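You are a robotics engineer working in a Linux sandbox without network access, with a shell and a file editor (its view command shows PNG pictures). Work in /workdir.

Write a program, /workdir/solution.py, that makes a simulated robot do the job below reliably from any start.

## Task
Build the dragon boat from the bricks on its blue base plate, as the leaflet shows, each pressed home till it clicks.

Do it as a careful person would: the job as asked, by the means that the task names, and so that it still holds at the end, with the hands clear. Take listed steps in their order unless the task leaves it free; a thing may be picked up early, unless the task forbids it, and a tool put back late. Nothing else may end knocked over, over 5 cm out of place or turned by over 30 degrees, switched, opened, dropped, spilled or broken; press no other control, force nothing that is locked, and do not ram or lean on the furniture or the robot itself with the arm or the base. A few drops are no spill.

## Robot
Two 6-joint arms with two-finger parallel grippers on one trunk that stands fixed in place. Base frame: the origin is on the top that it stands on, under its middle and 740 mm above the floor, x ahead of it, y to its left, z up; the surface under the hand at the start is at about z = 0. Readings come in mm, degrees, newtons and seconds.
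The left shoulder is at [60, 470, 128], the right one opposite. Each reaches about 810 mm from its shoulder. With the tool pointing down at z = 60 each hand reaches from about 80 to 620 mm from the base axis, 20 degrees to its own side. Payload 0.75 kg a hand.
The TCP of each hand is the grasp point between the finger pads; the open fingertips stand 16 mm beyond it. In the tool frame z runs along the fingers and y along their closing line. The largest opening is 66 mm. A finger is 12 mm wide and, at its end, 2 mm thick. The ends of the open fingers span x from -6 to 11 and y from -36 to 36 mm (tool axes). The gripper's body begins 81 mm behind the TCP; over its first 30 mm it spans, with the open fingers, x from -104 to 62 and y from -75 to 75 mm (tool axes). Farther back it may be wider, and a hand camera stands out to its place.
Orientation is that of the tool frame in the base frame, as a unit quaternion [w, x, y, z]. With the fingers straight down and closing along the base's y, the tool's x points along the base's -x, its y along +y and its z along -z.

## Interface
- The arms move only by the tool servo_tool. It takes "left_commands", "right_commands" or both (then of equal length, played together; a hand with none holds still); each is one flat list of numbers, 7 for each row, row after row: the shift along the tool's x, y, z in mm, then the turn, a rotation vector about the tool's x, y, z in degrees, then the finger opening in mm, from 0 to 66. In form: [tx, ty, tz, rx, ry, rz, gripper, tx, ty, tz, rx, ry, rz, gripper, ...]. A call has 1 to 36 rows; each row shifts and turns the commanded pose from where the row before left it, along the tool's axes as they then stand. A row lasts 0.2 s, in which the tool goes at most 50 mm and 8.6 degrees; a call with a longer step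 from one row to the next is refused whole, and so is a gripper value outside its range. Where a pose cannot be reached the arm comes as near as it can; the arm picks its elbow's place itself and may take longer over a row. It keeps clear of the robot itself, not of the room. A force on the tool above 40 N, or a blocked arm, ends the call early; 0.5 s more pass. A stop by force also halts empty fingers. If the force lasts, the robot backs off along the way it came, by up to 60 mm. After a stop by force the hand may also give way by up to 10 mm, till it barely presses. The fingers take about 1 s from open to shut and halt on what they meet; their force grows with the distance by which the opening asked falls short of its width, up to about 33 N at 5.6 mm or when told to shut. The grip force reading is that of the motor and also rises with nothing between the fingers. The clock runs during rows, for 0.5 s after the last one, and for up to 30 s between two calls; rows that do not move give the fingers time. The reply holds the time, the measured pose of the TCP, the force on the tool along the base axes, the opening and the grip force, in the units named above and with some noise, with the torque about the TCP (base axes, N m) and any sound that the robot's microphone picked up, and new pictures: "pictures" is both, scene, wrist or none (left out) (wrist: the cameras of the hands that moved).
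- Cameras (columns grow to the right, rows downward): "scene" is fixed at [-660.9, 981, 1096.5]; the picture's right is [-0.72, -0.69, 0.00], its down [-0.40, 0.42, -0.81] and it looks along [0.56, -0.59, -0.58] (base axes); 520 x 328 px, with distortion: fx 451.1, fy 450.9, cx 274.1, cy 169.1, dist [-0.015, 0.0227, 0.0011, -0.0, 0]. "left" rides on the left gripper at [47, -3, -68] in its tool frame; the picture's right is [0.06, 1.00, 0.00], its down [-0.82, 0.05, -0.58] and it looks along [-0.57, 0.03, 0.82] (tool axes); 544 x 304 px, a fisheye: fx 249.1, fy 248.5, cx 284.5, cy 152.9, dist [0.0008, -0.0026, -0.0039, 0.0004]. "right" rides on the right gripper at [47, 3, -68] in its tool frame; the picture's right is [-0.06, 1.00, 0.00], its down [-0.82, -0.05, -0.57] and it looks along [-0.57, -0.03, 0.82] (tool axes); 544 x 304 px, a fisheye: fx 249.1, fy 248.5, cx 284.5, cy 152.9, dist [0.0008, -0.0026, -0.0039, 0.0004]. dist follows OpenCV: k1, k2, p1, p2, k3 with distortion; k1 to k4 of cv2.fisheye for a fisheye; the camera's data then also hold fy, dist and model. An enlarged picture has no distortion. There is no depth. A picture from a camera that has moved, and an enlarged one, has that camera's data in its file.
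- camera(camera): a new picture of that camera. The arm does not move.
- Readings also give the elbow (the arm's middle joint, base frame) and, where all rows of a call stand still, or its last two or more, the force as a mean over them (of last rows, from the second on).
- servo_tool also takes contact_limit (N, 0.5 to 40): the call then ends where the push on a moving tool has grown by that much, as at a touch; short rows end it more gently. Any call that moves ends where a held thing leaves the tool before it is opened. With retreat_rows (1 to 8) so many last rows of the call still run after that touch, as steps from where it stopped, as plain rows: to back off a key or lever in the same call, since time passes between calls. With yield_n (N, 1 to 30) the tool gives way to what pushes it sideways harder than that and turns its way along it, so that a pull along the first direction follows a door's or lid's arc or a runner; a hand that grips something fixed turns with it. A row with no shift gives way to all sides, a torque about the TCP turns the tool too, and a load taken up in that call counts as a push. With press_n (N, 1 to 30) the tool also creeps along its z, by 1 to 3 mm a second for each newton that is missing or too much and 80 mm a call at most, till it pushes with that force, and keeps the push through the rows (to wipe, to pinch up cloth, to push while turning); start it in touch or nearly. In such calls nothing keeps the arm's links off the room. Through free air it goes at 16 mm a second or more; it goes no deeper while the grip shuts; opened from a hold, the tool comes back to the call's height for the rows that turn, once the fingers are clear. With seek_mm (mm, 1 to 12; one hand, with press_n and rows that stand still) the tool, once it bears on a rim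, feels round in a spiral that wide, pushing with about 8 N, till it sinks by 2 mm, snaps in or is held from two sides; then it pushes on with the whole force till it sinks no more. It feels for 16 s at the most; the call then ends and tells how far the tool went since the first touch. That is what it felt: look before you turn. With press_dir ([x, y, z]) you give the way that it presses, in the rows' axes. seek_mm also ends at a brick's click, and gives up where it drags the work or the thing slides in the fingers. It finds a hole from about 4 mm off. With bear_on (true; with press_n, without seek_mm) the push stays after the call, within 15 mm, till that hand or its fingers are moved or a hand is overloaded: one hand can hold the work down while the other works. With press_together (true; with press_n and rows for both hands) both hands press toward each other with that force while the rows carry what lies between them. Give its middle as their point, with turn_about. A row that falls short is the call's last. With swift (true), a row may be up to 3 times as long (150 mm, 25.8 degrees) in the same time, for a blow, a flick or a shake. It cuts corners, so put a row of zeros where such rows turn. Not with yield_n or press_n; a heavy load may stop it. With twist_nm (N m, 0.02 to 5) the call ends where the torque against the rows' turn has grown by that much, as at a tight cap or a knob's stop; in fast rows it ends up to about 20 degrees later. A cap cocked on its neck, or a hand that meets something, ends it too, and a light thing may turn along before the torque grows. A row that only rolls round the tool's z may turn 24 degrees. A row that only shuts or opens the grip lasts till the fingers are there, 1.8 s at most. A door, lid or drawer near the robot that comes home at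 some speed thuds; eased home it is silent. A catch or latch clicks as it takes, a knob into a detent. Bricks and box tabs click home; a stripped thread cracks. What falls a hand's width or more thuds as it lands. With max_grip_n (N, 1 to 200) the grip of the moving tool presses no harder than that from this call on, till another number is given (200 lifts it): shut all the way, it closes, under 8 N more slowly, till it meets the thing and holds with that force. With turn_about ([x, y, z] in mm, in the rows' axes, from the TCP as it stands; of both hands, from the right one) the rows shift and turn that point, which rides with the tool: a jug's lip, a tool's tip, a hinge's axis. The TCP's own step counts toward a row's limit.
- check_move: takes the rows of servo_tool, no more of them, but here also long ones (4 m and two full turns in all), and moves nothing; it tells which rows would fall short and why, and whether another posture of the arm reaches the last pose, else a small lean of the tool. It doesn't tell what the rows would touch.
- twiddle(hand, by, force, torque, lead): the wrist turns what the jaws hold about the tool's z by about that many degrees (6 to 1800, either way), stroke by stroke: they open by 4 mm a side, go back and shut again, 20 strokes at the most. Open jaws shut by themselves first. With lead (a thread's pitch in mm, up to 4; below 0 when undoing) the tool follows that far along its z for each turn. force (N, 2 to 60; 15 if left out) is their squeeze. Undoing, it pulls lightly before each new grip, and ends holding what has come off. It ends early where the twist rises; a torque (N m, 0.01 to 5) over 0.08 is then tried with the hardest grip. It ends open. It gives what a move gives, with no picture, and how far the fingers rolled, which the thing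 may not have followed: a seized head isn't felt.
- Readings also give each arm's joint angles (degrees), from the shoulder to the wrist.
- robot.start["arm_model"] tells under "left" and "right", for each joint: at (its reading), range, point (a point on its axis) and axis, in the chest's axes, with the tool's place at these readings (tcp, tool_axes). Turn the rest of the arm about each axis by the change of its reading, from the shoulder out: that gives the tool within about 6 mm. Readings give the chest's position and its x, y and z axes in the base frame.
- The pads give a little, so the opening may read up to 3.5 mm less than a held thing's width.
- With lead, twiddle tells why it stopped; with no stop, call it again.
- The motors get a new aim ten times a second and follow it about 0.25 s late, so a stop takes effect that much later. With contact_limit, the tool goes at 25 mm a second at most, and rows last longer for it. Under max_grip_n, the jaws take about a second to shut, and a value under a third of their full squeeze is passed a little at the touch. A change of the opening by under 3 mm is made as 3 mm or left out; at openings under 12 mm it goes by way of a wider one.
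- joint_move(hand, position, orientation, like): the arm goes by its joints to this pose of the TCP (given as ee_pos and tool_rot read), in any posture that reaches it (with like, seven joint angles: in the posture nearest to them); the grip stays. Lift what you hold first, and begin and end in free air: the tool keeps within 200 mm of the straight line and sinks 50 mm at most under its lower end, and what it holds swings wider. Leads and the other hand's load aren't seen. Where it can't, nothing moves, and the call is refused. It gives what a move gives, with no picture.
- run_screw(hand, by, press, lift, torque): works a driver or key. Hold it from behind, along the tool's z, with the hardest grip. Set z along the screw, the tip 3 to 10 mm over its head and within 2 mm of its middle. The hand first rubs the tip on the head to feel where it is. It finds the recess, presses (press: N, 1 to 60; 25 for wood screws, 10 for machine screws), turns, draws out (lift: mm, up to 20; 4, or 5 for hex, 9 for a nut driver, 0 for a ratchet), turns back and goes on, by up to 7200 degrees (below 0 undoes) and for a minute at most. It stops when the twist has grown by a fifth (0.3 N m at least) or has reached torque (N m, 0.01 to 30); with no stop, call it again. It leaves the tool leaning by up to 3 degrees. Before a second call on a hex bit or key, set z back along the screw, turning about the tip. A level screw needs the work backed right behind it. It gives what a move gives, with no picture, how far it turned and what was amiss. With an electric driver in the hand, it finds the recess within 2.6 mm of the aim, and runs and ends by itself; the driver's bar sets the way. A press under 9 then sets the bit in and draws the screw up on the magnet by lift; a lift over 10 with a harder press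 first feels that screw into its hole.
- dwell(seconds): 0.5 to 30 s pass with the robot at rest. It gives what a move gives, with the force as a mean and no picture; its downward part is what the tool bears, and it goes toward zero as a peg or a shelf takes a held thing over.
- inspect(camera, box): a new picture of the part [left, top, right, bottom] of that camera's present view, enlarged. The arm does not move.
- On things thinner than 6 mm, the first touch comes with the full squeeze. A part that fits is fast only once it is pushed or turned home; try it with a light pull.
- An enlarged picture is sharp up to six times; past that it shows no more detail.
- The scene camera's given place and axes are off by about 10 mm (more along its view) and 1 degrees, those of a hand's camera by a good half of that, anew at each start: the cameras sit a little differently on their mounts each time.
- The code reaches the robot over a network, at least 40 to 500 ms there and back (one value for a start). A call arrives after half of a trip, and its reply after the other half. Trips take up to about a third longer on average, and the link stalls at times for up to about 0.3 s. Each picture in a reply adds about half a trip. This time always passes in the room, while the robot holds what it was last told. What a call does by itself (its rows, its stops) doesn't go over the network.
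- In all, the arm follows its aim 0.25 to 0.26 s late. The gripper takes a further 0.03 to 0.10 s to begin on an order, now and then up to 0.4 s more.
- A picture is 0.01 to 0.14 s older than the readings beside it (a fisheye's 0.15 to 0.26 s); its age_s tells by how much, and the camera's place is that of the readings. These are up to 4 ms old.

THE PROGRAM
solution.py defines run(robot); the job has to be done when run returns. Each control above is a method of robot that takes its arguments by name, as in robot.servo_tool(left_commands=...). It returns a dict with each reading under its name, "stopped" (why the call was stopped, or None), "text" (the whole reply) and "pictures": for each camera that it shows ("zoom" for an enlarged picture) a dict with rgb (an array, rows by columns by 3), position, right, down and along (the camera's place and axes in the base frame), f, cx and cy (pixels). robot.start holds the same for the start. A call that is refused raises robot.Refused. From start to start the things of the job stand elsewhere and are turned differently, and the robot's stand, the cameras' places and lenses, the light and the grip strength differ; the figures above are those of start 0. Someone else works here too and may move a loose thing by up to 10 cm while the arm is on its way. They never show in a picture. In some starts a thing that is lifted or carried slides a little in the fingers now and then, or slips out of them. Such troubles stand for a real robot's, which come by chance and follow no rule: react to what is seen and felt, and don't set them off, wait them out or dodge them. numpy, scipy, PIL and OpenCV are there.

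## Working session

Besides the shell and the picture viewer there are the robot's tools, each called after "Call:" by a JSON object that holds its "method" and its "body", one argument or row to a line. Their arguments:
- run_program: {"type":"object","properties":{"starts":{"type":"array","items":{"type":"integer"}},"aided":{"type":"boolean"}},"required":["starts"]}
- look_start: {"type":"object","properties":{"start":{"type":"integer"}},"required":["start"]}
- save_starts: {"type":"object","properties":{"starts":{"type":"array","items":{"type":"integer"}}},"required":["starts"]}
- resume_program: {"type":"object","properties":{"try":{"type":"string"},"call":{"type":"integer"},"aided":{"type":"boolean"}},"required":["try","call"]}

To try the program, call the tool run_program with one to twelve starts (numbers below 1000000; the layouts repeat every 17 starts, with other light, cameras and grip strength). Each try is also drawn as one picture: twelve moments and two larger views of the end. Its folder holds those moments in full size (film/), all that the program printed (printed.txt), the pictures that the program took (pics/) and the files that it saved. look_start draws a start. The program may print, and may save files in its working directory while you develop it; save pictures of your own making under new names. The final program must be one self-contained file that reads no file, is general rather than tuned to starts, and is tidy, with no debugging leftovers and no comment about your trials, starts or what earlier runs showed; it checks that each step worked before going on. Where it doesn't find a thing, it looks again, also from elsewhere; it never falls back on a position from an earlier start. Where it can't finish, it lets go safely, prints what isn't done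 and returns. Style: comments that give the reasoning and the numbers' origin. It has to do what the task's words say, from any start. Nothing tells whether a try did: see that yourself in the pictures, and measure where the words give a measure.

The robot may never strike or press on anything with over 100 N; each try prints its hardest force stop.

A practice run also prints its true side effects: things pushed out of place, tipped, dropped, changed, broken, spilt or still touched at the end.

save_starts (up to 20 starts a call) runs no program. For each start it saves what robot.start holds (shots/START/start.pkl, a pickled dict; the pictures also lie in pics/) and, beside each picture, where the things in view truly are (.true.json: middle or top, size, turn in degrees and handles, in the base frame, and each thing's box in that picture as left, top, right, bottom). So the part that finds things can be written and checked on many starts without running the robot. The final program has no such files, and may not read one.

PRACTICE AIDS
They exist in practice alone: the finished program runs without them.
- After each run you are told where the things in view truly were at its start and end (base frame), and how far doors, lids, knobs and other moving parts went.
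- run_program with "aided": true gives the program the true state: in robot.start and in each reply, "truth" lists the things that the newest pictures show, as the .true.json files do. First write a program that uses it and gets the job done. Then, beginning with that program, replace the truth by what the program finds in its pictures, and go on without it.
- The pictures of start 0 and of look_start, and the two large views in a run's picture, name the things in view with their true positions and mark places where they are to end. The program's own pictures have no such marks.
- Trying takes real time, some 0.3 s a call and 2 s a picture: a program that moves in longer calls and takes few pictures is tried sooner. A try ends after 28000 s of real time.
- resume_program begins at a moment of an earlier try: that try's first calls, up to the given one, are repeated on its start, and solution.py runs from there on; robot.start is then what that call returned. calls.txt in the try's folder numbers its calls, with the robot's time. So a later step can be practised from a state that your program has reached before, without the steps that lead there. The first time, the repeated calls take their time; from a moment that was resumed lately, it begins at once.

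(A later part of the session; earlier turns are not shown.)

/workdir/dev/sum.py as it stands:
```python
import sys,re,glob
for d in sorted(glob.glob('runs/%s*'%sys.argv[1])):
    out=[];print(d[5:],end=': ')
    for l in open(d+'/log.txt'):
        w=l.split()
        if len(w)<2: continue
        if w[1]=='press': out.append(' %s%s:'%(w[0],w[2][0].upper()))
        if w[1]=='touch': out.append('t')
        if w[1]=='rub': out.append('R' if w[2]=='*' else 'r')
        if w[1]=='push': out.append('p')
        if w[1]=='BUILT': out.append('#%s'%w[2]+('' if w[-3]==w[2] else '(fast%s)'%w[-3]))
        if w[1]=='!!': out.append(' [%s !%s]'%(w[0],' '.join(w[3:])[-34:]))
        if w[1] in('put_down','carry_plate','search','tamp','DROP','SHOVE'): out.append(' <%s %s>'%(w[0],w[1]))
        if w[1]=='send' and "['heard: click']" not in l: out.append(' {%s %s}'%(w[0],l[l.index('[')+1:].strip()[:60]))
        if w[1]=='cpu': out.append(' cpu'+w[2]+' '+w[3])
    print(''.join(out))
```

Call:
{"method": "run_program", "body": {
  "starts": [20001,30002,40003,50004,60005,70006,80007,90008,100009,110010,120011,130012]
}}

```text
start 20001: the program ran to its end; ended at 2135 s after 1062 calls; force stops 3, the hardest at 41 N; side effects: none; picture: runs/032_start20001/film.png
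truly, at the start (base frame, mm): blue base plate middle [161.0, -12.0, 14.0], turned -66.0 degrees; red two-by-four brick middle [314.0, 196.0, 21.0], turned 88.0 degrees; red two-by-two brick middle [298.0, -9.0, 21.0], turned 120.0 degrees; red two-by-four brick middle [298.0, 282.0, 21.0], turned -51.0 degrees; yellow two-by-four brick middle [377.0, -220.0, 21.0], turned -87.0 degrees; yellow two-by-four brick middle [371.0, 76.0, 21.0], turned -91.0 degrees; yellow two-by-four brick middle [274.0, -242.0, 21.0], turned 177.0 degrees; brown two-by-six building plate middle [149.0, -208.0, 13.0], turned 173.0 degrees; brown two-by-six building plate middle [374.0, -89.0, 14.0], turned 90.0 degrees; white two-by-two brick middle [347.0, 369.0, 21.0], turned -162.0 degrees; white two-by-two brick middle [364.0, 167.0, 21.0], turned 107.0 degrees; green two-by-two brick middle [445.0, -84.0, 21.0], turned -143.0 degrees; green two-by-two brick middle [149.0, 240.0, 17.0], turned 132.0 degrees; beige round brick middle [442.0, 40.0, 21.0], turned -98.0 degrees; beige round brick middle [287.0, 46.0, 21.0], turned -165.0 degrees; green two-by-two sloped brick middle [170.0, 299.0, 21.0], turned -11.0 degrees
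truly, at the end (base frame, mm): blue base plate middle [200.0, 0.0, 14.0], turned -90.0 degrees; red two-by-four brick middle [200.0, -48.0, 27.0], turned -90.0 degrees; red two-by-two brick middle [200.0, 0.0, 27.0], turned -90.0 degrees; red two-by-four brick middle [200.0, 48.0, 27.0], turned 90.0 degrees; yellow two-by-four brick middle [200.0, -64.0, 46.0], turned 90.0 degrees; yellow two-by-four brick middle [200.0, 64.0, 46.0], turned -90.0 degrees; yellow two-by-four brick middle [200.0, 0.0, 46.0], turned -90.0 degrees; brown two-by-six building plate middle [200.0, -16.0, 59.0], turned 0.0 degrees; brown two-by-six building plate middle [200.0, 32.0, 59.0], turned 0.0 degrees; white two-by-two brick middle [200.0, 32.0, 72.0], turned -90.0 degrees; white two-by-two brick middle [200.0, -16.0, 72.0], turned -90.0 degrees; green two-by-two brick middle [200.0, -80.0, 65.0], turned 0.0 degrees; green two-by-two brick middle [200.0, -80.0, 85.0], turned -90.0 degrees; beige round brick middle [200.0, -16.0, 91.0], turned 90.0 degrees; beige round brick middle [200.0, 32.0, 91.0], turned 90.0 degrees; green two-by-two sloped brick middle [200.0, 80.0, 85.0], turned -90.0 degrees
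Trying again: the yellow 2x4 brick is not where it was seen.
Not finished: all bricks are in their places, but not all were heard to click.

start 30002: the program ran to its end; ended at 1579 s after 749 calls; force stops 1, the hardest at 40 N; side effects: none; picture: runs/032_start30002/film.png
truly, at the start (base frame, mm): blue base plate middle [221.0, -2.0, 14.0], turned 90.0 degrees; red two-by-four brick middle [445.0, 46.0, 21.0], turned -129.0 degrees; red two-by-two brick middle [311.0, -151.0, 21.0], turned 92.0 degrees; red two-by-four brick middle [145.0, 203.0, 17.0], turned -82.0 degrees; yellow two-by-four brick middle [315.0, -221.0, 21.0], turned 87.0 degrees; yellow two-by-four brick middle [297.0, 164.0, 21.0], turned 128.0 degrees; yellow two-by-four brick middle [244.0, -309.0, 21.0], turned -166.0 degrees; brown two-by-six building plate middle [162.0, -186.0, 14.0], turned 159.0 degrees; brown two-by-six building plate middle [374.0, -89.0, 14.0], turned 90.0 degrees; white two-by-two brick middle [444.0, 275.0, 21.0], turned -157.0 degrees; white two-by-two brick middle [374.0, 212.0, 21.0], turned 89.0 degrees; green two-by-two brick middle [426.0, 155.0, 21.0], turned -157.0 degrees; green two-by-two brick middle [367.0, 347.0, 21.0], turned -11.0 degrees; beige round brick middle [441.0, -49.0, 21.0], turned -98.0 degrees; beige round brick middle [417.0, -178.0, 21.0], turned 52.0 degrees; green two-by-two sloped brick middle [222.0, 252.0, 21.0], turned -77.0 degrees
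truly, at the end (base frame, mm): blue base plate middle [222.0, -6.0, 14.0], turned 91.0 degrees; red two-by-four brick middle [222.0, 42.0, 27.0], turned -89.0 degrees; red two-by-two brick middle [222.0, -6.0, 27.0], turned -89.0 degrees; red two-by-four brick middle [223.0, -54.0, 27.0], turned 91.0 degrees; yellow two-by-four brick middle [223.0, -70.0, 46.0], turned 91.0 degrees; yellow two-by-four brick middle [221.0, 58.0, 46.0], turned -89.0 degrees; yellow two-by-four brick middle [222.0, -6.0, 46.0], turned 91.0 degrees; brown two-by-six building plate middle [222.0, 26.0, 59.0], turned 1.0 degrees; brown two-by-six building plate middle [222.0, -22.0, 59.0], turned 1.0 degrees; white two-by-two brick middle [222.0, -22.0, 72.0], turned 1.0 degrees; white two-by-two brick middle [222.0, 26.0, 72.0], turned 1.0 degrees; green two-by-two brick middle [223.0, -86.0, 85.0], turned 1.0 degrees; green two-by-two brick middle [221.0, 74.0, 66.0], turned 91.0 degrees; beige round brick middle [222.0, -22.0, 91.0], turned -89.0 degrees; beige round brick middle [222.0, 26.0, 91.0], turned -89.0 degrees; green two-by-two sloped brick middle [221.0, 74.0, 85.0], turned -89.0 degrees
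The dragon boat is built.

start 40003: the program ran to its end; ended at 1745 s after 802 calls; force stops 0; side effects: none; picture: runs/032_start40003/film.png
truly, at the start (base frame, mm): blue base plate middle [221.0, -2.0, 14.0], turned 90.0 degrees; red two-by-four brick middle [314.0, 196.0, 21.0], turned 88.0 degrees; red two-by-two brick middle [455.0, -130.0, 21.0], turned 70.0 degrees; red two-by-four brick middle [349.0, 338.0, 21.0], turned -10.0 degrees; yellow two-by-four brick middle [315.0, -221.0, 21.0], turned 87.0 degrees; yellow two-by-four brick middle [383.0, -115.0, 21.0], turned -80.0 degrees; yellow two-by-four brick middle [266.0, -308.0, 21.0], turned 2.0 degrees; brown two-by-six building plate middle [169.0, -202.0, 14.0], turned 43.0 degrees; brown two-by-six building plate middle [424.0, -45.0, 14.0], turned 180.0 degrees; white two-by-two brick middle [355.0, 267.0, 21.0], turned -89.0 degrees; white two-by-two brick middle [460.0, 12.0, 21.0], turned -165.0 degrees; green two-by-two brick middle [424.0, 75.0, 21.0], turned 103.0 degrees; green two-by-two brick middle [170.0, 218.0, 21.0], turned -164.0 degrees; beige round brick middle [371.0, 151.0, 21.0], turned 91.0 degrees; beige round brick middle [423.0, 145.0, 21.0], turned -33.0 degrees; green two-by-two sloped brick middle [165.0, 279.0, 21.0], turned 67.0 degrees
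truly, at the end (base frame, mm): blue base plate middle [221.0, -4.0, 14.0], turned 90.0 degrees; red two-by-four brick middle [221.0, -52.0, 27.0], turned -90.0 degrees; red two-by-two brick middle [221.0, -4.0, 27.0], turned -90.0 degrees; red two-by-four brick middle [221.0, 44.0, 27.0], turned 90.0 degrees; yellow two-by-four brick middle [221.0, -68.0, 46.0], turned -90.0 degrees; yellow two-by-four brick middle [221.0, 60.0, 46.0], turned 90.0 degrees; yellow two-by-four brick middle [221.0, -4.0, 46.0], turned -90.0 degrees; brown two-by-six building plate middle [221.0, 28.0, 59.0], turned 180.0 degrees; brown two-by-six building plate middle [221.0, -20.0, 59.0], turned 0.0 degrees; white two-by-two brick middle [221.0, 28.0, 72.0], turned 0.0 degrees; white two-by-two brick middle [221.0, -20.0, 72.0], turned -180.0 degrees; green two-by-two brick middle [221.0, -84.0, 85.0], turned -90.0 degrees; green two-by-two brick middle [221.0, 76.0, 66.0], turned 0.0 degrees; beige round brick middle [221.0, -20.0, 91.0], turned -89.0 degrees; beige round brick middle [221.0, 28.0, 91.0], turned 90.0 degrees; green two-by-two sloped brick middle [221.0, 76.0, 85.0], turned -90.0 degrees
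The dragon boat is built.

start 50004: the program ran to its end; ended at 2013 s after 895 calls; force stops 0; side effects: none; picture: runs/032_start50004/film.png
truly, at the start (base frame, mm): blue base plate middle [221.0, -2.0, 14.0], turned 90.0 degrees; red two-by-four brick middle [314.0, 196.0, 21.0], turned 88.0 degrees; red two-by-two brick middle [310.0, -222.0, 21.0], turned 41.0 degrees; red two-by-four brick middle [157.0, 183.0, 20.0], turned 174.0 degrees; yellow two-by-four brick middle [386.0, -182.0, 21.0], turned 35.0 degrees; yellow two-by-four brick middle [347.0, 47.0, 21.0], turned -13.0 degrees; yellow two-by-four brick middle [317.0, -303.0, 21.0], turned 129.0 degrees; brown two-by-six building plate middle [179.0, -205.0, 14.0], turned 126.0 degrees; brown two-by-six building plate middle [374.0, -89.0, 14.0], turned 90.0 degrees; white two-by-two brick middle [248.0, 206.0, 21.0], turned 30.0 degrees; white two-by-two brick middle [441.0, 185.0, 21.0], turned 72.0 degrees; green two-by-two brick middle [459.0, 132.0, 21.0], turned 78.0 degrees; green two-by-two brick middle [197.0, 240.0, 21.0], turned 2.0 degrees; beige round brick middle [371.0, 151.0, 21.0], turned 91.0 degrees; beige round brick middle [442.0, -9.0, 21.0], turned 92.0 degrees; green two-by-two sloped brick middle [374.0, 347.0, 21.0], turned -138.0 degrees
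truly, at the end (base frame, mm): blue base plate middle [221.0, -12.0, 14.0], turned 90.0 degrees; red two-by-four brick middle [220.0, 36.0, 27.0], turned -90.0 degrees; red two-by-two brick middle [221.0, -12.0, 27.0], turned 90.0 degrees; red two-by-four brick middle [221.0, -60.0, 27.0], turned -90.0 degrees; yellow two-by-four brick middle [221.0, -12.0, 46.0], turned 90.0 degrees; yellow two-by-four brick middle [220.0, 52.0, 46.0], turned 90.0 degrees; yellow two-by-four brick middle [221.0, -76.0, 46.0], turned -90.0 degrees; brown two-by-six building plate middle [220.0, 20.0, 59.0], turned 0.0 degrees; brown two-by-six building plate middle [221.0, -28.0, 59.0], turned 0.0 degrees; white two-by-two brick middle [220.0, 20.0, 72.0], turned -179.0 degrees; white two-by-two brick middle [221.0, -28.0, 72.0], turned -180.0 degrees; green two-by-two brick middle [221.0, -92.0, 85.0], turned 90.0 degrees; green two-by-two brick middle [220.0, 68.0, 66.0], turned -180.0 degrees; beige round brick middle [220.0, 20.0, 91.0], turned -90.0 degrees; beige round brick middle [221.0, -28.0, 91.0], turned 90.0 degrees; green two-by-two sloped brick middle [220.0, 68.0, 85.0], turned -90.0 degrees
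Trying again: the orange 1x2 brick looks otherwise from close by.
Trying again: the orange 1x2 brick looks otherwise from close by.
Trying again: the orange 1x2 brick looks otherwise from close by.
Trying again: the orange 1x2 brick looks otherwise from close by.
Trying again: the orange 1x2 brick is not where it was seen.
The dragon boat is built.

start 60005: the program ran to its end; ended at 1928 s after 899 calls; force stops 1, the hardest at 40 N; side effects: none; picture: runs/032_start60005/film.png
truly, at the start (base frame, mm): blue base plate middle [204.0, 7.0, 14.0], turned 88.0 degrees; red two-by-four brick middle [426.0, 140.0, 21.0], turned -133.0 degrees; red two-by-two brick middle [421.0, -30.0, 21.0], turned -99.0 degrees; red two-by-four brick middle [236.0, 164.0, 21.0], turned 92.0 degrees; yellow two-by-four brick middle [319.0, -185.0, 21.0], turned 92.0 degrees; yellow two-by-four brick middle [421.0, 27.0, 21.0], turned -165.0 degrees; yellow two-by-four brick middle [245.0, -196.0, 21.0], turned -174.0 degrees; brown two-by-six building plate middle [160.0, -238.0, 14.0], turned 60.0 degrees; brown two-by-six building plate middle [354.0, -86.0, 14.0], turned 88.0 degrees; white two-by-two brick middle [325.0, 319.0, 21.0], turned 170.0 degrees; white two-by-two brick middle [364.0, 216.0, 21.0], turned 87.0 degrees; green two-by-two brick middle [300.0, 50.0, 21.0], turned 89.0 degrees; green two-by-two brick middle [183.0, 188.0, 21.0], turned 134.0 degrees; beige round brick middle [306.0, 177.0, 21.0], turned 112.0 degrees; beige round brick middle [438.0, -103.0, 21.0], turned 60.0 degrees; green two-by-two sloped brick middle [433.0, 267.0, 21.0], turned 153.0 degrees
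truly, at the end (base frame, mm): blue base plate middle [205.0, 6.0, 14.0], turned 88.0 degrees; red two-by-four brick middle [203.0, -42.0, 27.0], turned -92.0 degrees; red two-by-two brick middle [205.0, 6.0, 27.0], turned -2.0 degrees; red two-by-four brick middle [206.0, 54.0, 27.0], turned -92.0 degrees; yellow two-by-four brick middle [203.0, -58.0, 46.0], turned -91.0 degrees; yellow two-by-four brick middle [206.0, 70.0, 46.0], turned 88.0 degrees; yellow two-by-four brick middle [205.0, 6.0, 46.0], turned 88.0 degrees; brown two-by-six building plate middle [206.0, 38.0, 59.0], turned 179.0 degrees; brown two-by-six building plate middle [204.0, -10.0, 59.0], turned 179.0 degrees; white two-by-two brick middle [206.0, 38.0, 72.0], turned -91.0 degrees; white two-by-two brick middle [205.0, -10.0, 72.0], turned 179.0 degrees; green two-by-two brick middle [203.0, -74.0, 85.0], turned -1.0 degrees; green two-by-two brick middle [207.0, 86.0, 65.0], turned -92.0 degrees; beige round brick middle [206.0, 38.0, 91.0], turned -91.0 degrees; beige round brick middle [205.0, -10.0, 91.0], turned 89.0 degrees; green two-by-two sloped brick middle [207.0, 86.0, 85.0], turned -92.0 degrees
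Trying again: the yellow 2x4 brick is not where it was seen.
The dragon boat is built.

start 70006: the program ran to its end; ended at 1599 s after 738 calls; force stops 0; side effects: none; picture: runs/032_start70006/film.png
truly, at the start (base frame, mm): blue base plate middle [221.0, -2.0, 14.0], turned 90.0 degrees; red two-by-four brick middle [314.0, 196.0, 21.0], turned 88.0 degrees; red two-by-two brick middle [409.0, -178.0, 21.0], turned 28.0 degrees; red two-by-four brick middle [229.0, 164.0, 21.0], turned 67.0 degrees; yellow two-by-four brick middle [315.0, -221.0, 21.0], turned 87.0 degrees; yellow two-by-four brick middle [379.0, 150.0, 21.0], turned -154.0 degrees; yellow two-by-four brick middle [398.0, -239.0, 21.0], turned 162.0 degrees; brown two-by-six building plate middle [298.0, -334.0, 14.0], turned 147.0 degrees; brown two-by-six building plate middle [374.0, -89.0, 14.0], turned 90.0 degrees; white two-by-two brick middle [270.0, 267.0, 21.0], turned -86.0 degrees; white two-by-two brick middle [403.0, 212.0, 21.0], turned 68.0 degrees; green two-by-two brick middle [354.0, 48.0, 21.0], turned 168.0 degrees; green two-by-two brick middle [427.0, 264.0, 21.0], turned 2.0 degrees; beige round brick middle [425.0, -13.0, 21.0], turned -70.0 degrees; beige round brick middle [449.0, -91.0, 21.0], turned 129.0 degrees; green two-by-two sloped brick middle [297.0, 360.0, 21.0], turned 138.0 degrees
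truly, at the end (base frame, mm): blue base plate middle [220.0, -7.0, 14.0], turned 90.0 degrees; red two-by-four brick middle [220.0, -55.0, 27.0], turned -90.0 degrees; red two-by-two brick middle [220.0, -7.0, 27.0], turned -90.0 degrees; red two-by-four brick middle [220.0, 41.0, 27.0], turned -90.0 degrees; yellow two-by-four brick middle [220.0, -7.0, 46.0], turned 90.0 degrees; yellow two-by-four brick middle [220.0, 57.0, 46.0], turned 90.0 degrees; yellow two-by-four brick middle [220.0, -71.0, 46.0], turned -90.0 degrees; brown two-by-six building plate middle [220.0, 25.0, 59.0], turned 0.0 degrees; brown two-by-six building plate middle [220.0, -23.0, 59.0], turned 0.0 degrees; white two-by-two brick middle [220.0, 25.0, 72.0], turned 90.0 degrees; white two-by-two brick middle [220.0, -23.0, 72.0], turned -180.0 degrees; green two-by-two brick middle [221.0, -87.0, 85.0], turned -180.0 degrees; green two-by-two brick middle [220.0, 73.0, 66.0], turned 90.0 degrees; beige round brick middle [220.0, -23.0, 91.0], turned 90.0 degrees; beige round brick middle [220.0, 25.0, 91.0], turned 0.0 degrees; green two-by-two sloped brick middle [220.0, 73.0, 85.0], turned -90.0 degrees
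The dragon boat is built.

start 80007: the program ran to its end; ended at 1603 s after 801 calls; force stops 0; side effects: none; picture: runs/032_start80007/film.png
truly, at the start (base frame, mm): blue base plate middle [211.0, 8.0, 14.0], turned 89.0 degrees; red two-by-four brick middle [297.0, 224.0, 21.0], turned -162.0 degrees; red two-by-two brick middle [298.0, -118.0, 21.0], turned 60.0 degrees; red two-by-four brick middle [203.0, 184.0, 21.0], turned -90.0 degrees; yellow two-by-four brick middle [299.0, -214.0, 21.0], turned 85.0 degrees; yellow two-by-four brick middle [309.0, -58.0, 21.0], turned 163.0 degrees; yellow two-by-four brick middle [362.0, -263.0, 21.0], turned -88.0 degrees; brown two-by-six building plate middle [193.0, -204.0, 14.0], turned -25.0 degrees; brown two-by-six building plate middle [426.0, -89.0, 14.0], turned 52.0 degrees; white two-by-two brick middle [268.0, 324.0, 21.0], turned 62.0 degrees; white two-by-two brick middle [421.0, 136.0, 21.0], turned -177.0 degrees; green two-by-two brick middle [342.0, 34.0, 21.0], turned -87.0 degrees; green two-by-two brick middle [357.0, 285.0, 21.0], turned -15.0 degrees; beige round brick middle [445.0, 195.0, 21.0], turned -133.0 degrees; beige round brick middle [418.0, -1.0, 21.0], turned -74.0 degrees; green two-by-two sloped brick middle [447.0, 315.0, 21.0], turned -100.0 degrees
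truly, at the end (base frame, mm): blue base plate middle [210.0, 7.0, 14.0], turned 89.0 degrees; red two-by-four brick middle [209.0, -41.0, 27.0], turned 89.0 degrees; red two-by-two brick middle [210.0, 7.0, 27.0], turned 89.0 degrees; red two-by-four brick middle [211.0, 55.0, 27.0], turned 89.0 degrees; yellow two-by-four brick middle [210.0, 7.0, 46.0], turned -91.0 degrees; yellow two-by-four brick middle [211.0, 71.0, 46.0], turned 89.0 degrees; yellow two-by-four brick middle [209.0, -57.0, 46.0], turned 89.0 degrees; brown two-by-six building plate middle [210.0, 39.0, 59.0], turned 179.0 degrees; brown two-by-six building plate middle [210.0, -9.0, 59.0], turned 179.0 degrees; white two-by-two brick middle [210.0, 39.0, 72.0], turned 179.0 degrees; white two-by-two brick middle [210.0, -9.0, 72.0], turned -1.0 degrees; green two-by-two brick middle [209.0, -74.0, 85.0], turned -91.0 degrees; green two-by-two brick middle [211.0, 87.0, 66.0], turned 89.0 degrees; beige round brick middle [210.0, 38.0, 91.0], turned 89.0 degrees; beige round brick middle [210.0, -9.0, 91.0], turned -91.0 degrees; green two-by-two sloped brick middle [211.0, 87.0, 85.0], turned -91.0 degrees
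Trying again: the yellow 2x4 brick is not where it was seen.
The dragon boat is built.

start 90008: the program ran to its end; ended at 1830 s after 821 calls; force stops 0; side effects: none; picture: runs/032_start90008/film.png
truly, at the start (base frame, mm): blue base plate middle [221.0, -2.0, 14.0], turned 90.0 degrees; red two-by-four brick middle [314.0, 196.0, 21.0], turned 88.0 degrees; red two-by-two brick middle [326.0, -202.0, 21.0], turned 88.0 degrees; red two-by-four brick middle [213.0, 271.0, 21.0], turned -75.0 degrees; yellow two-by-four brick middle [411.0, -204.0, 21.0], turned -127.0 degrees; yellow two-by-four brick middle [431.0, -1.0, 21.0], turned -99.0 degrees; yellow two-by-four brick middle [226.0, -336.0, 21.0], turned -40.0 degrees; brown two-by-six building plate middle [153.0, -241.0, 13.0], turned 136.0 degrees; brown two-by-six building plate middle [374.0, -89.0, 14.0], turned 90.0 degrees; white two-by-two brick middle [189.0, 153.0, 21.0], turned -180.0 degrees; white two-by-two brick middle [374.0, 212.0, 21.0], turned 89.0 degrees; green two-by-two brick middle [446.0, 217.0, 21.0], turned 5.0 degrees; green two-by-two brick middle [188.0, 360.0, 21.0], turned 141.0 degrees; beige round brick middle [444.0, -97.0, 21.0], turned 74.0 degrees; beige round brick middle [367.0, 153.0, 21.0], turned -101.0 degrees; green two-by-two sloped brick middle [309.0, 313.0, 21.0], turned -64.0 degrees
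truly, at the end (base frame, mm): blue base plate middle [222.0, -4.0, 14.0], turned 90.0 degrees; red two-by-four brick middle [222.0, -52.0, 27.0], turned 90.0 degrees; red two-by-two brick middle [222.0, -4.0, 27.0], turned 90.0 degrees; red two-by-four brick middle [222.0, 44.0, 27.0], turned 90.0 degrees; yellow two-by-four brick middle [222.0, -68.0, 46.0], turned 90.0 degrees; yellow two-by-four brick middle [222.0, 60.0, 46.0], turned -90.0 degrees; yellow two-by-four brick middle [222.0, -4.0, 46.0], turned 90.0 degrees; brown two-by-six building plate middle [222.0, 28.0, 59.0], turned 0.0 degrees; brown two-by-six building plate middle [222.0, -20.0, 59.0], turned 0.0 degrees; white two-by-two brick middle [222.0, 28.0, 72.0], turned 0.0 degrees; white two-by-two brick middle [222.0, -20.0, 72.0], turned 0.0 degrees; green two-by-two brick middle [222.0, -84.0, 66.0], turned 0.0 degrees; green two-by-two brick middle [222.0, -84.0, 85.0], turned 90.0 degrees; beige round brick middle [222.0, -20.0, 91.0], turned 90.0 degrees; beige round brick middle [222.0, 28.0, 91.0], turned 0.0 degrees; green two-by-two sloped brick middle [222.0, 76.0, 85.0], turned -90.0 degrees
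The dragon boat is built.

start 100009: the program ran to its end; ended at 1852 s after 855 calls; force stops 0; side effects: none; picture: runs/032_start100009/film.png
truly, at the start (base frame, mm): blue base plate middle [214.0, 2.0, 14.0], turned 89.0 degrees; red two-by-four brick middle [337.0, 202.0, 21.0], turned 99.0 degrees; red two-by-two brick middle [304.0, -66.0, 21.0], turned -46.0 degrees; red two-by-four brick middle [168.0, 346.0, 21.0], turned -7.0 degrees; yellow two-by-four brick middle [315.0, -204.0, 21.0], turned 78.0 degrees; yellow two-by-four brick middle [371.0, 23.0, 21.0], turned 55.0 degrees; yellow two-by-four brick middle [209.0, -300.0, 21.0], turned -68.0 degrees; brown two-by-six building plate middle [152.0, -189.0, 14.0], turned 39.0 degrees; brown two-by-six building plate middle [400.0, -216.0, 14.0], turned 4.0 degrees; white two-by-two brick middle [429.0, 239.0, 21.0], turned 174.0 degrees; white two-by-two brick middle [421.0, 106.0, 21.0], turned -119.0 degrees; green two-by-two brick middle [439.0, -8.0, 21.0], turned 74.0 degrees; green two-by-two brick middle [239.0, 329.0, 21.0], turned 106.0 degrees; beige round brick middle [395.0, 185.0, 21.0], turned 152.0 degrees; beige round brick middle [375.0, -89.0, 21.0], turned 140.0 degrees; green two-by-two sloped brick middle [339.0, 349.0, 21.0], turned 127.0 degrees
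truly, at the end (base frame, mm): blue base plate middle [214.0, 4.0, 14.0], turned 89.0 degrees; red two-by-four brick middle [215.0, 52.0, 27.0], turned -91.0 degrees; red two-by-two brick middle [214.0, 4.0, 27.0], turned 179.0 degrees; red two-by-four brick middle [214.0, -44.0, 27.0], turned -91.0 degrees; yellow two-by-four brick middle [214.0, -61.0, 46.0], turned -91.0 degrees; yellow two-by-four brick middle [215.0, 68.0, 46.0], turned -90.0 degrees; yellow two-by-four brick middle [214.0, 4.0, 46.0], turned 89.0 degrees; brown two-by-six building plate middle [215.0, 36.0, 59.0], turned 179.0 degrees; brown two-by-six building plate middle [214.0, -12.0, 59.0], turned -1.0 degrees; white two-by-two brick middle [215.0, 36.0, 72.0], turned -91.0 degrees; white two-by-two brick middle [214.0, -12.0, 72.0], turned -1.0 degrees; green two-by-two brick middle [214.0, -77.0, 85.0], turned -90.0 degrees; green two-by-two brick middle [215.0, 84.0, 66.0], turned -91.0 degrees; beige round brick middle [215.0, 35.0, 91.0], turned -91.0 degrees; beige round brick middle [214.0, -12.0, 91.0], turned 179.0 degrees; green two-by-two sloped brick middle [215.0, 83.0, 85.0], turned -90.0 degrees
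The dragon boat is built.

start 110010: the program ran to its end; ended at 1619 s after 727 calls; force stops 0; side effects: none; picture: runs/032_start110010/film.png
truly, at the start (base frame, mm): blue base plate middle [205.0, -5.0, 14.0], turned 91.0 degrees; red two-by-four brick middle [391.0, 193.0, 21.0], turned -4.0 degrees; red two-by-two brick middle [335.0, -214.0, 21.0], turned 170.0 degrees; red two-by-four brick middle [299.0, 362.0, 21.0], turned -35.0 degrees; yellow two-by-four brick middle [425.0, -146.0, 21.0], turned 33.0 degrees; yellow two-by-four brick middle [353.0, 76.0, 21.0], turned -90.0 degrees; yellow two-by-four brick middle [207.0, -174.0, 21.0], turned -78.0 degrees; brown two-by-six building plate middle [175.0, -300.0, 14.0], turned 109.0 degrees; brown two-by-six building plate middle [359.0, -90.0, 14.0], turned 91.0 degrees; white two-by-two brick middle [182.0, 156.0, 21.0], turned 39.0 degrees; white two-by-two brick middle [419.0, 78.0, 21.0], turned 91.0 degrees; green two-by-two brick middle [299.0, 43.0, 21.0], turned 92.0 degrees; green two-by-two brick middle [391.0, 262.0, 21.0], turned 105.0 degrees; beige round brick middle [346.0, -8.0, 21.0], turned 24.0 degrees; beige round brick middle [405.0, 131.0, 21.0], turned -73.0 degrees; green two-by-two sloped brick middle [238.0, 229.0, 21.0], turned 161.0 degrees
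truly, at the end (base frame, mm): blue base plate middle [205.0, -11.0, 14.0], turned 91.0 degrees; red two-by-four brick middle [206.0, -59.0, 27.0], turned -89.0 degrees; red two-by-two brick middle [205.0, -11.0, 27.0], turned -179.0 degrees; red two-by-four brick middle [204.0, 37.0, 27.0], turned 91.0 degrees; yellow two-by-four brick middle [206.0, -75.0, 46.0], turned 91.0 degrees; yellow two-by-four brick middle [204.0, 53.0, 46.0], turned 91.0 degrees; yellow two-by-four brick middle [205.0, -11.0, 46.0], turned 91.0 degrees; brown two-by-six building plate middle [204.0, 21.0, 59.0], turned 1.0 degrees; brown two-by-six building plate middle [205.0, -27.0, 59.0], turned 1.0 degrees; white two-by-two brick middle [204.0, 21.0, 72.0], turned -179.0 degrees; white two-by-two brick middle [205.0, -27.0, 72.0], turned -89.0 degrees; green two-by-two brick middle [207.0, -91.0, 66.0], turned 1.0 degrees; green two-by-two brick middle [203.0, 69.0, 66.0], turned -89.0 degrees; beige round brick middle [205.0, -27.0, 91.0], turned 91.0 degrees; beige round brick middle [204.0, 21.0, 91.0], turned 91.0 degrees; green two-by-two sloped brick middle [203.0, 69.0, 85.0], turned -89.0 degrees
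Trying again: the green 2x3 slope is not where it was seen.
The dragon boat is built.

start 120011: the program ran to its end; ended at 1756 s after 838 calls; force stops 0; side effects: none; picture: runs/032_start120011/film.png
truly, at the start (base frame, mm): blue base plate middle [186.0, 27.0, 14.0], turned 117.0 degrees; red two-by-four brick middle [371.0, 151.0, 21.0], turned 92.0 degrees; red two-by-two brick middle [338.0, -150.0, 21.0], turned -79.0 degrees; red two-by-four brick middle [222.0, 185.0, 21.0], turned 7.0 degrees; yellow two-by-four brick middle [428.0, -155.0, 21.0], turned 173.0 degrees; yellow two-by-four brick middle [433.0, -54.0, 21.0], turned 144.0 degrees; yellow two-by-four brick middle [406.0, -227.0, 21.0], turned -11.0 degrees; brown two-by-six building plate middle [190.0, -140.0, 14.0], turned -15.0 degrees; brown two-by-six building plate middle [367.0, -71.0, 14.0], turned 90.0 degrees; white two-by-two brick middle [179.0, 354.0, 21.0], turned -168.0 degrees; white two-by-two brick middle [361.0, 74.0, 21.0], turned -170.0 degrees; green two-by-two brick middle [318.0, -21.0, 21.0], turned 4.0 degrees; green two-by-two brick middle [240.0, 317.0, 21.0], turned 170.0 degrees; beige round brick middle [440.0, 135.0, 21.0], turned -55.0 degrees; beige round brick middle [366.0, 21.0, 21.0], turned 91.0 degrees; green two-by-two sloped brick middle [326.0, 347.0, 21.0], turned -160.0 degrees
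truly, at the end (base frame, mm): blue base plate middle [195.0, 13.0, 14.0], turned 91.0 degrees; red two-by-four brick middle [196.0, -35.0, 27.0], turned -89.0 degrees; red two-by-two brick middle [195.0, 13.0, 27.0], turned 1.0 degrees; red two-by-four brick middle [195.0, 61.0, 27.0], turned -89.0 degrees; yellow two-by-four brick middle [196.0, -51.0, 46.0], turned -89.0 degrees; yellow two-by-four brick middle [194.0, 77.0, 46.0], turned -89.0 degrees; yellow two-by-four brick middle [195.0, 13.0, 46.0], turned 91.0 degrees; brown two-by-six building plate middle [196.0, -3.0, 59.0], turned 1.0 degrees; brown two-by-six building plate middle [195.0, 45.0, 59.0], turned -179.0 degrees; white two-by-two brick middle [195.0, -3.0, 72.0], turned 1.0 degrees; white two-by-two brick middle [195.0, 45.0, 72.0], turned 1.0 degrees; green two-by-two brick middle [196.0, -67.0, 66.0], turned -179.0 degrees; green two-by-two brick middle [194.0, 93.0, 66.0], turned -89.0 degrees; beige round brick middle [195.0, 45.0, 91.0], turned 91.0 degrees; beige round brick middle [195.0, -3.0, 91.0], turned -89.0 degrees; green two-by-two sloped brick middle [194.0, 93.0, 85.0], turned -89.0 degrees
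Trying again: the green 2x3 slope is not where it was seen.
The dragon boat is built.

start 130012: the program ran to its end; ended at 1739 s after 844 calls; force stops 0; side effects: none; picture: runs/032_start130012/film.png
truly, at the start (base frame, mm): blue base plate middle [221.0, -2.0, 14.0], turned 90.0 degrees; red two-by-four brick middle [437.0, 216.0, 21.0], turned -59.0 degrees; red two-by-two brick middle [426.0, -200.0, 21.0], turned 178.0 degrees; red two-by-four brick middle [149.0, 181.0, 18.0], turned 126.0 degrees; yellow two-by-four brick middle [303.0, -165.0, 21.0], turned -170.0 degrees; yellow two-by-four brick middle [442.0, 128.0, 21.0], turned -104.0 degrees; yellow two-by-four brick middle [245.0, -295.0, 21.0], turned 175.0 degrees; brown two-by-six building plate middle [351.0, -286.0, 14.0], turned -5.0 degrees; brown two-by-six building plate middle [374.0, -89.0, 14.0], turned 90.0 degrees; white two-by-two brick middle [426.0, 289.0, 21.0], turned -125.0 degrees; white two-by-two brick middle [382.0, 93.0, 21.0], turned 63.0 degrees; green two-by-two brick middle [309.0, -4.0, 21.0], turned -22.0 degrees; green two-by-two brick middle [260.0, 167.0, 21.0], turned -22.0 degrees; beige round brick middle [371.0, 151.0, 21.0], turned 91.0 degrees; beige round brick middle [460.0, -108.0, 21.0], turned -92.0 degrees; green two-by-two sloped brick middle [194.0, 267.0, 21.0], turned -79.0 degrees
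truly, at the end (base frame, mm): blue base plate middle [220.0, -1.0, 14.0], turned 90.0 degrees; red two-by-four brick middle [219.0, 47.0, 27.0], turned 91.0 degrees; red two-by-two brick middle [220.0, -1.0, 27.0], turned -90.0 degrees; red two-by-four brick middle [220.0, -49.0, 27.0], turned -89.0 degrees; yellow two-by-four brick middle [220.0, -65.0, 46.0], turned 91.0 degrees; yellow two-by-four brick middle [219.0, 63.0, 46.0], turned -90.0 degrees; yellow two-by-four brick middle [220.0, -1.0, 46.0], turned -90.0 degrees; brown two-by-six building plate middle [220.0, 31.0, 59.0], turned -179.0 degrees; brown two-by-six building plate middle [220.0, -17.0, 59.0], turned 0.0 degrees; white two-by-two brick middle [220.0, 31.0, 72.0], turned 1.0 degrees; white two-by-two brick middle [220.0, -17.0, 72.0], turned -179.0 degrees; green two-by-two brick middle [221.0, -81.0, 65.0], turned 91.0 degrees; green two-by-two brick middle [219.0, 79.0, 66.0], turned 91.0 degrees; beige round brick middle [220.0, 31.0, 91.0], turned -89.0 degrees; beige round brick middle [220.0, -17.0, 91.0], turned 91.0 degrees; green two-by-two sloped brick middle [219.0, 79.0, 85.0], turned -90.0 degrees
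The dragon boat is built.
```

```bash
cd /workdir; python dev/sum.py 032 | grep -E "start(20001|30002|60005|50004)"; grep -H -E "TRACE|pop|thud|stopped" runs/032_*/log.txt | cut -c10-210
```

```text
032_start20001:  <94 carry_plate> 128L:tRrpp#1 163L:tRrRp#2 196L:tRpp#3 [225 !2x4 brick is not where it was seen] <229 search> 244L:tRrp#4 272R:tRrrpp#5 309R:tRrp#6 341R:tp#7 375R:tRrp#8 406L:tRrrrp#9 436L:tRrp#10 464L:tRp#11 493R:tRp#12 521L:tRRpp#13 548L:t {557 'heard: pop']}R {558 'heard: pop, click, click']}ppppp {566 'stopped in row 4 (left hand): the force on the tool passed }p <573 tamp>pppppppp#14(fast13) <601 tamp>pppppppp <630 tamp>pppp <641 tamp>pppppppp <666 tamp>pppppppp <697 tamp> <697 tamp> <697 tamp> <697 tamp> <697 tamp> <697 tamp> <697 tamp> <697 tamp> <697 tamp> <697 tamp> 721L:tRppppp {740 'stopped in row 4 (left hand): the force on the tool passed }p#15(fast14) <757 put_down> 782R:tRrpppppp#16(fast15) 822L:tRrppppp {842 'stopped in row 8 (left hand): the force on the tool passed }p#17(fast16) <863 put_down> 882R:tppppp#18(fast17) 915R:tppppp#19(fast18) 952R:tRrpppppp#20(fast19) <978 tamp>pppp <989 tamp> <989 tamp> <989 tamp>pppp <1002 tamp> <1002 tamp>pppppppp <1029 tamp>pppppppp <1058 tamp> <1058 tamp> <1058 tamp> <1058 tamp> <1058 tamp> <1058 tamp> <1058 tamp> <1058 tamp> <1058 tamp> <1058 tamp> <1058 tamp> <1058 tamp> <1058 tamp> cpu59 t2135
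032_start30002:  100L:tRpp#1 132R:tRrp#2 164L:tRrpp#3 204L:tRp#4 230R:tRrppp#5 268R:tRrp#6 302R:tRp#7 334R:tRrrrpp#8 369L:tp#9 395L:tRp#10 423L:tp#11 459R:tRp#12 486L:tRrpp#13 516R:tp#14 548R:tRp#15 <575 put_down> 598R:tRp#16 623L:tRrp#17 652R:tRrrp#18 <681 put_down> 697R:tRpppp {713 'heard: click', 'stopped in row 6 (right hand): the force on}p#19 731R:tRp#20 cpu46 t1578
032_start50004:  100L:tRrrpp#1 132R:tRrp#2 163L:tRrrpp#3 200L:tRrp#4 226R:tRrpp#5 257R:tRrp#6 287R:tRrp#7 321R:tRrp#8 346L:tRp#9 372L:tRp#10 398L:tRrp#11 <434 put_down> 453R:tRp#12 480L:tRrp#13 510L:tRp#14 <543 put_down> 563R:tRp#15 <591 put_down> 615R:tRrp#16 <648 put_down> 665L:tRrp#17 699R:tRp#18 <727 put_down> 745R:tRrp#19 [763 !rick looks otherwise from close by] [769 !rick looks otherwise from close by] [776 !rick looks otherwise from close by] [783 !rick looks otherwise from close by] [810 !1x2 brick is not where it was seen] <814 search> <834 put_down> <852 put_down> 873R:tRrpp#20 cpu70 t2013
032_start60005:  91L:tRppp#1 130R:tRp#2 160L:tRpp#3 <198 put_down> 216L:tRp#4 [234 !2x4 brick is not where it was seen] <239 search> 253R:tRrppp#5 294R:tRp#6 324R:tRrp#7 355R:tp#8 383L:tRrrrp#9 416L:tp#10 444L:tRp#11 476R:tRrRp#12 <512 put_down> 533L:tRrppp#13 563L:tp#14 594R:tRrp#15 {610 'heard: pop']} 623R:tRppppp {641 'stopped in row 7 (right hand): the force on the tool passed}p <646 tamp>pppppppp#16(fast15) <673 tamp>pppppppp <700 tamp>ppppppp 749L:tRrp#17 <782 put_down> 800R:tp#18 <828 put_down> 847R:tRrp#19 879R:tRp#20 cpu52 t1927
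start20001/log.txt: 557    send servo_tool t1166 ['heard: pop']
start20001/log.txt: 558    send servo_tool t1169 ['heard: pop, click, click']
start20001/log.txt: 566    send servo_tool t1180 ['stopped in row 4 (left hand): the force on the tool passed its limit at 41 N (the readings are from after the stop); the commanded pose is now the mea
start20001/log.txt: 740    send servo_tool t1516 ['stopped in row 4 (left hand): the force on the tool passed its limit at 41 N (the readings are from after the stop); the commanded pose is now the mea
start20001/log.txt: 842    send servo_tool t1709 ['stopped in row 8 (left hand): the force on the tool passed its limit at 40 N (the readings are from after the stop); the commanded pose is now the mea
start30002/log.txt: 713    send servo_tool t1506 ['heard: click', 'stopped in row 6 (right hand): the force on the tool passed its limit at 40 N (the readings are from after the stop); the commanded po
start60005/log.txt: 610    send servo_tool t1338 ['heard: pop']
start60005/log.txt: 641    send servo_tool t1395 ['stopped in row 7 (right hand): the force on the tool passed its limit at 40 N (the readings are from after the stop); the commanded pose is now the me
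```

```bash
cd /workdir; awk '$1>=546 && $1<=602' runs/032_start20001/log.txt | cut -c1-150; echo; awk '$1>=603 && $1<=750' runs/032_start60005/log.txt | grep -v -E "tamp" | cut -c1-150 | head -50; echo;  awk '$1>=706 && $1<=718' runs/032_start30002/log.txt | cut -c1-130
```

```text
 548     held [ 0.4 -0.   0.5 -0.2  0.1] q 0.95 g 30.3
 548 press left beige round brick
 551     rel [ 1.9  1.  30.1  0.2 -0.1  0. ] hand [ 0.5 -0.   0.5 -0.3  0.2] q 0.81 0.87 plate [196.3   0.9   8.4 -89.7]
 554     rel [ 0.3  0.3  7.6  0.1  0.2 -0. ] hand [ 0.5 -0.   0.5 -0.2  0.2] q 0.84 0.88 plate [196.3   0.8   8.1 -89.7]
 555    bear 6.0 [2.7 0.5 3.9 0.1] [-0.7 -0.1  8.4]
 555    touch F [-0.7, -0.1, 8.4]
 556     rel [ 2.9  0.5  3.8 -0.2 -0.2  0.1] hand [ 0.5 -0.   0.5 -0.3  0.3] q 0.84 0.87 plate [196.2   1.    8.2 -89.6]
 556    bear 6.0 [2.9 0.5 3.8 0.1] [-0.7 -0.1  8.4]
 557    send servo_tool t1166 ['heard: pop']
 557    rub * [-3.8 -0.7] -> [ 0.2 -0.5  3.3 -0.1] lead [0.1 0.5 0.2] F [0.5 0.6 2.4]
 558    send servo_tool t1169 ['heard: pop, click, click']
 558    push 14 F [0.2, -0.6, 19.4] [ 0.5 -0.2 -0.1 -0.2] fast 13 t1169
 559    push 20 F [-2.2, 4.9, 20.0] [ 0.5 -0.3 -0.3 -0.1] fast 13 t1171
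 560    push 26 F [0.0, 0.5, 29.8] [ 0.6 -0.3 -0.4 -0.1] fast 13 t1173
 562    push 32 F [-1.0, 4.8, 29.6] [ 0.4 -0.2 -0.4 -0.1] fast 13 t1176
 564    push 38 F [0.0, 4.0, 35.1] [ 0.4 -0.2 -0.6 -0.1] fast 13 t1178
 566    send servo_tool t1180 ['stopped in row 4 (left hand): the force on the tool passed its limit at 41 N (the readings are from after the stop); t
 566    push 41 F [0.8, -2.8, 1.9] [ 0.3  0.2 -0.2 -0.2] fast 13 t1180
 573 tamp beige round brick
 580    push 10 F [0.0, 0.1, 14.5]  fast 13 t1201
 581    push 18 F [-0.6, 4.8, 18.5]  fast 13 t1204
 582    push 26 F [0.8, -2.3, 29.9]  fast 13 t1206
 583    push 32 F [-0.5, 1.5, 34.3]  fast 13 t1208
 594    push 10 F [-0.2, 0.0, 12.0]  fast 13 t1227
 595    push 18 F [0.4, -2.7, 20.8]  fast 13 t1230
 596    push 26 F [0.0, 1.2, 26.6]  fast 13 t1232
 597    push 32 F [-2.3, 0.4, 33.2]  fast 13 t1234
 601   BUILT 14 [ 0.1 -0.1  0.  -0.   0.2 -0. ] fast 13 t1240 0.90
 601 tamp beige round brick

 603    rub   [-1.1 -1.4] -> [-0.4  0.9  3.5 -0. ] lead [ 0.6 -0.2  0.1] F [ 0.6 -1.5  6.4]
 604    send servo_tool t1321 ['heard: click']
 604    push 14 F [-0.7, -2.9, 16.9] [-0.5  0.9 -0.1 -0.1] fast 15 t1321
 609   BUILT 15 [ 0.1  0.1  0.3 -0.2 -0.2  0.1] fast 15 t1329 0.88
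 609 take right green 2x2 brick [303.7  46.4   8.4] studs [ 0. -0.  1.] yaw -1 tilt -0 rel -0
 610    send servo_tool t1338 ['heard: pop']
 623     held [ 0.3  0.1 -0.1  0.4  0. ] q 0.91 g 30.4
 623 press right green 2x2 brick
 627     rel [ 2.2  0.4 30.  -0.1  0.   0. ] hand [ 0.1  0.1 -0.3  0.1  0.1] q 0.87 0.75 plate [207.5   2.6   9.1 -92. ]
 629     rel [2.1 0.7 8.4 0.4 0.2 0.1] hand [ 0.1  0.  -0.4  0.2 -0. ] q 0.86 0.79 plate [207.5   2.8   9.3 -92. ]
 630    bear 6.0 [ 2.  -0.4  4.4 -0.1] [-0.9 -1.   7.1]
 630    touch F [-0.9, -1.0, 7.1]
 631     rel [ 2.4 -0.7  4.3 -0.3  0.3 -0.1] hand [ 0.1  0.  -0.5  0.3 -0. ] q 0.89 0.83 plate [207.8   3.    9.3 -92. ]
 631    bear 6.0 [ 2.4 -0.7  4.3 -0.1] [-0.9 -1.   7.1]
 632    rub * [-3.3  1. ] -> [ 0.5 -0.3  3.1 -0.1] lead [-0.  -0.  -0.1] F [-0.8 -0.3  7.9]
 633    send servo_tool t1382 ['heard: click']
 633    push 14 F [0.0, 0.7, 13.0] [ 0.6 -0.4  0.   0. ] fast 15 t1382
 634    push 20 F [0.1, -2.1, 20.0] [ 0.6 -0.3 -0.  -0.1] fast 15 t1384
 635    push 26 F [1.3, 3.8, 30.8] [ 0.7 -0.3 -0.2 -0.1] fast 15 t1386
 637    push 32 F [-0.6, -1.0, 31.2] [-0.  -0.2 -0.4 -0. ] fast 15 t1389
 639    push 38 F [0.1, -1.9, 33.7] [ 0.2 -0.3 -0.3 -0.1] fast 15 t1392
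 641    send servo_tool t1395 ['stopped in row 7 (right hand): the force on the tool passed its limit at 40 N (the readings are from after the stop); 
 641    push 42 F [-0.7, -0.7, -0.4] [ 0.3 -0.2 -0.   0.1] fast 15 t1395
 654    push 10 F [0.8, -0.6, 15.4]  fast 15 t1416
 655    push 18 F [0.7, -0.8, 23.3]  fast 15 t1418
 656    push 26 F [-0.5, -3.5, 28.3]  fast 15 t1421
 657    push 32 F [2.4, 0.1, 36.9]  fast 15 t1423
 666    push 10 F [-0.4, -2.0, 13.8]  fast 15 t1439
 667    push 18 F [-0.3, 1.7, 22.0]  fast 15 t1442
 668    push 26 F [0.0, 0.3, 26.7]  fast 15 t1444
 669    push 32 F [-2.1, -3.2, 32.1]  fast 15 t1446
 673   BUILT 16 [ 0.3 -0.3  0.   0.2  0.5  0. ] fast 15 t1453 0.91
 682    push 10 F [0.2, 1.0, 14.1]  fast 15 t1470
 683    push 18 F [-2.3, -3.7, 17.6]  fast 15 t1472
 684    push 26 F [-0.9, -0.3, 29.3]  fast 15 t1474
 685    push 32 F [-1.8, -1.5, 34.5]  fast 15 t1477
 695    push 10 F [-1.4, -6.2, 13.9]  fast 15 t1495
 696    push 18 F [-0.1, -0.3, 22.6]  fast 15 t1498
 697    push 26 F [-1.0, -0.7, 29.6]  fast 15 t1500
 698    push 32 F [-0.9, 1.3, 34.4]  fast 15 t1502
 714    push 10 F [-3.2, -4.8, 11.3]  fast 15 t1534
 715    push 18 F [-0.7, -0.3, 21.9]  fast 15 t1537
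 716    send servo_tool t1539 ['heard: click']
 716    push 26 F [-2.4, -2.8, 28.7]  fast 16 t1539
 727    push 10 F [0.2, 1.0, 16.4]  fast 16 t1560
 728    push 18 F [-1.9, -4.7, 19.3]  fast 16 t1562
 729    push 26 F [-1.4, -1.3, 29.0]  fast 16 t1565
 730    push 32 F [-0.2, 0.6, 35.8]  fast 16 t1567
 732 take left orange 1x2 brick [171.5 246.5   7.4] studs [ 0.1 -0.   1. ] yaw 167 tilt 6 rel -0
 749     held [-0.7  0.1 -0.3  0.   0. ] q 0.89 g 30.4

 706    rub * [-2.8  0.6] -> [ 0.4  0.1  2.6 -0.1] lead [ 0.2 -0.5 -0.3] F [-1.6 -3.3  7.7]
 707    push 14 F [-0.1, -2.0, 17.5] [ 0.3 -0.1 -0.2 -0.1] fast 18 t1497
 708    push 20 F [-1.5, -1.0, 21.5] [ 0.3 -0.  -0.2  0.1] fast 18 t1499
 709    push 26 F [-0.6, -1.4, 27.3] [ 0.3 -0.  -0.3  0.1] fast 18 t1501
 711    push 32 F [-2.0, -3.6, 30.9] [ 0.5 -0.1 -0.  -0.1] fast 18 t1504
 713    send servo_tool t1506 ['heard: click', 'stopped in row 6 (right hand): the force on the tool passed its limit at 40 N (the
 713    push 38 F [0.3, -0.9, -0.9] [ 0.7  0.  -0.2 -0.2] fast 19 t1506
 718   BUILT 19 [ 0.6  0.2 -0.2  0.5  0.4 -0. ] fast 19 t1515 0.90
 718 take right orange 1x2 brick [ 397.  -239.4    5.2] studs [ 0. -0.  1.] yaw -154 tilt 0 rel -0
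```

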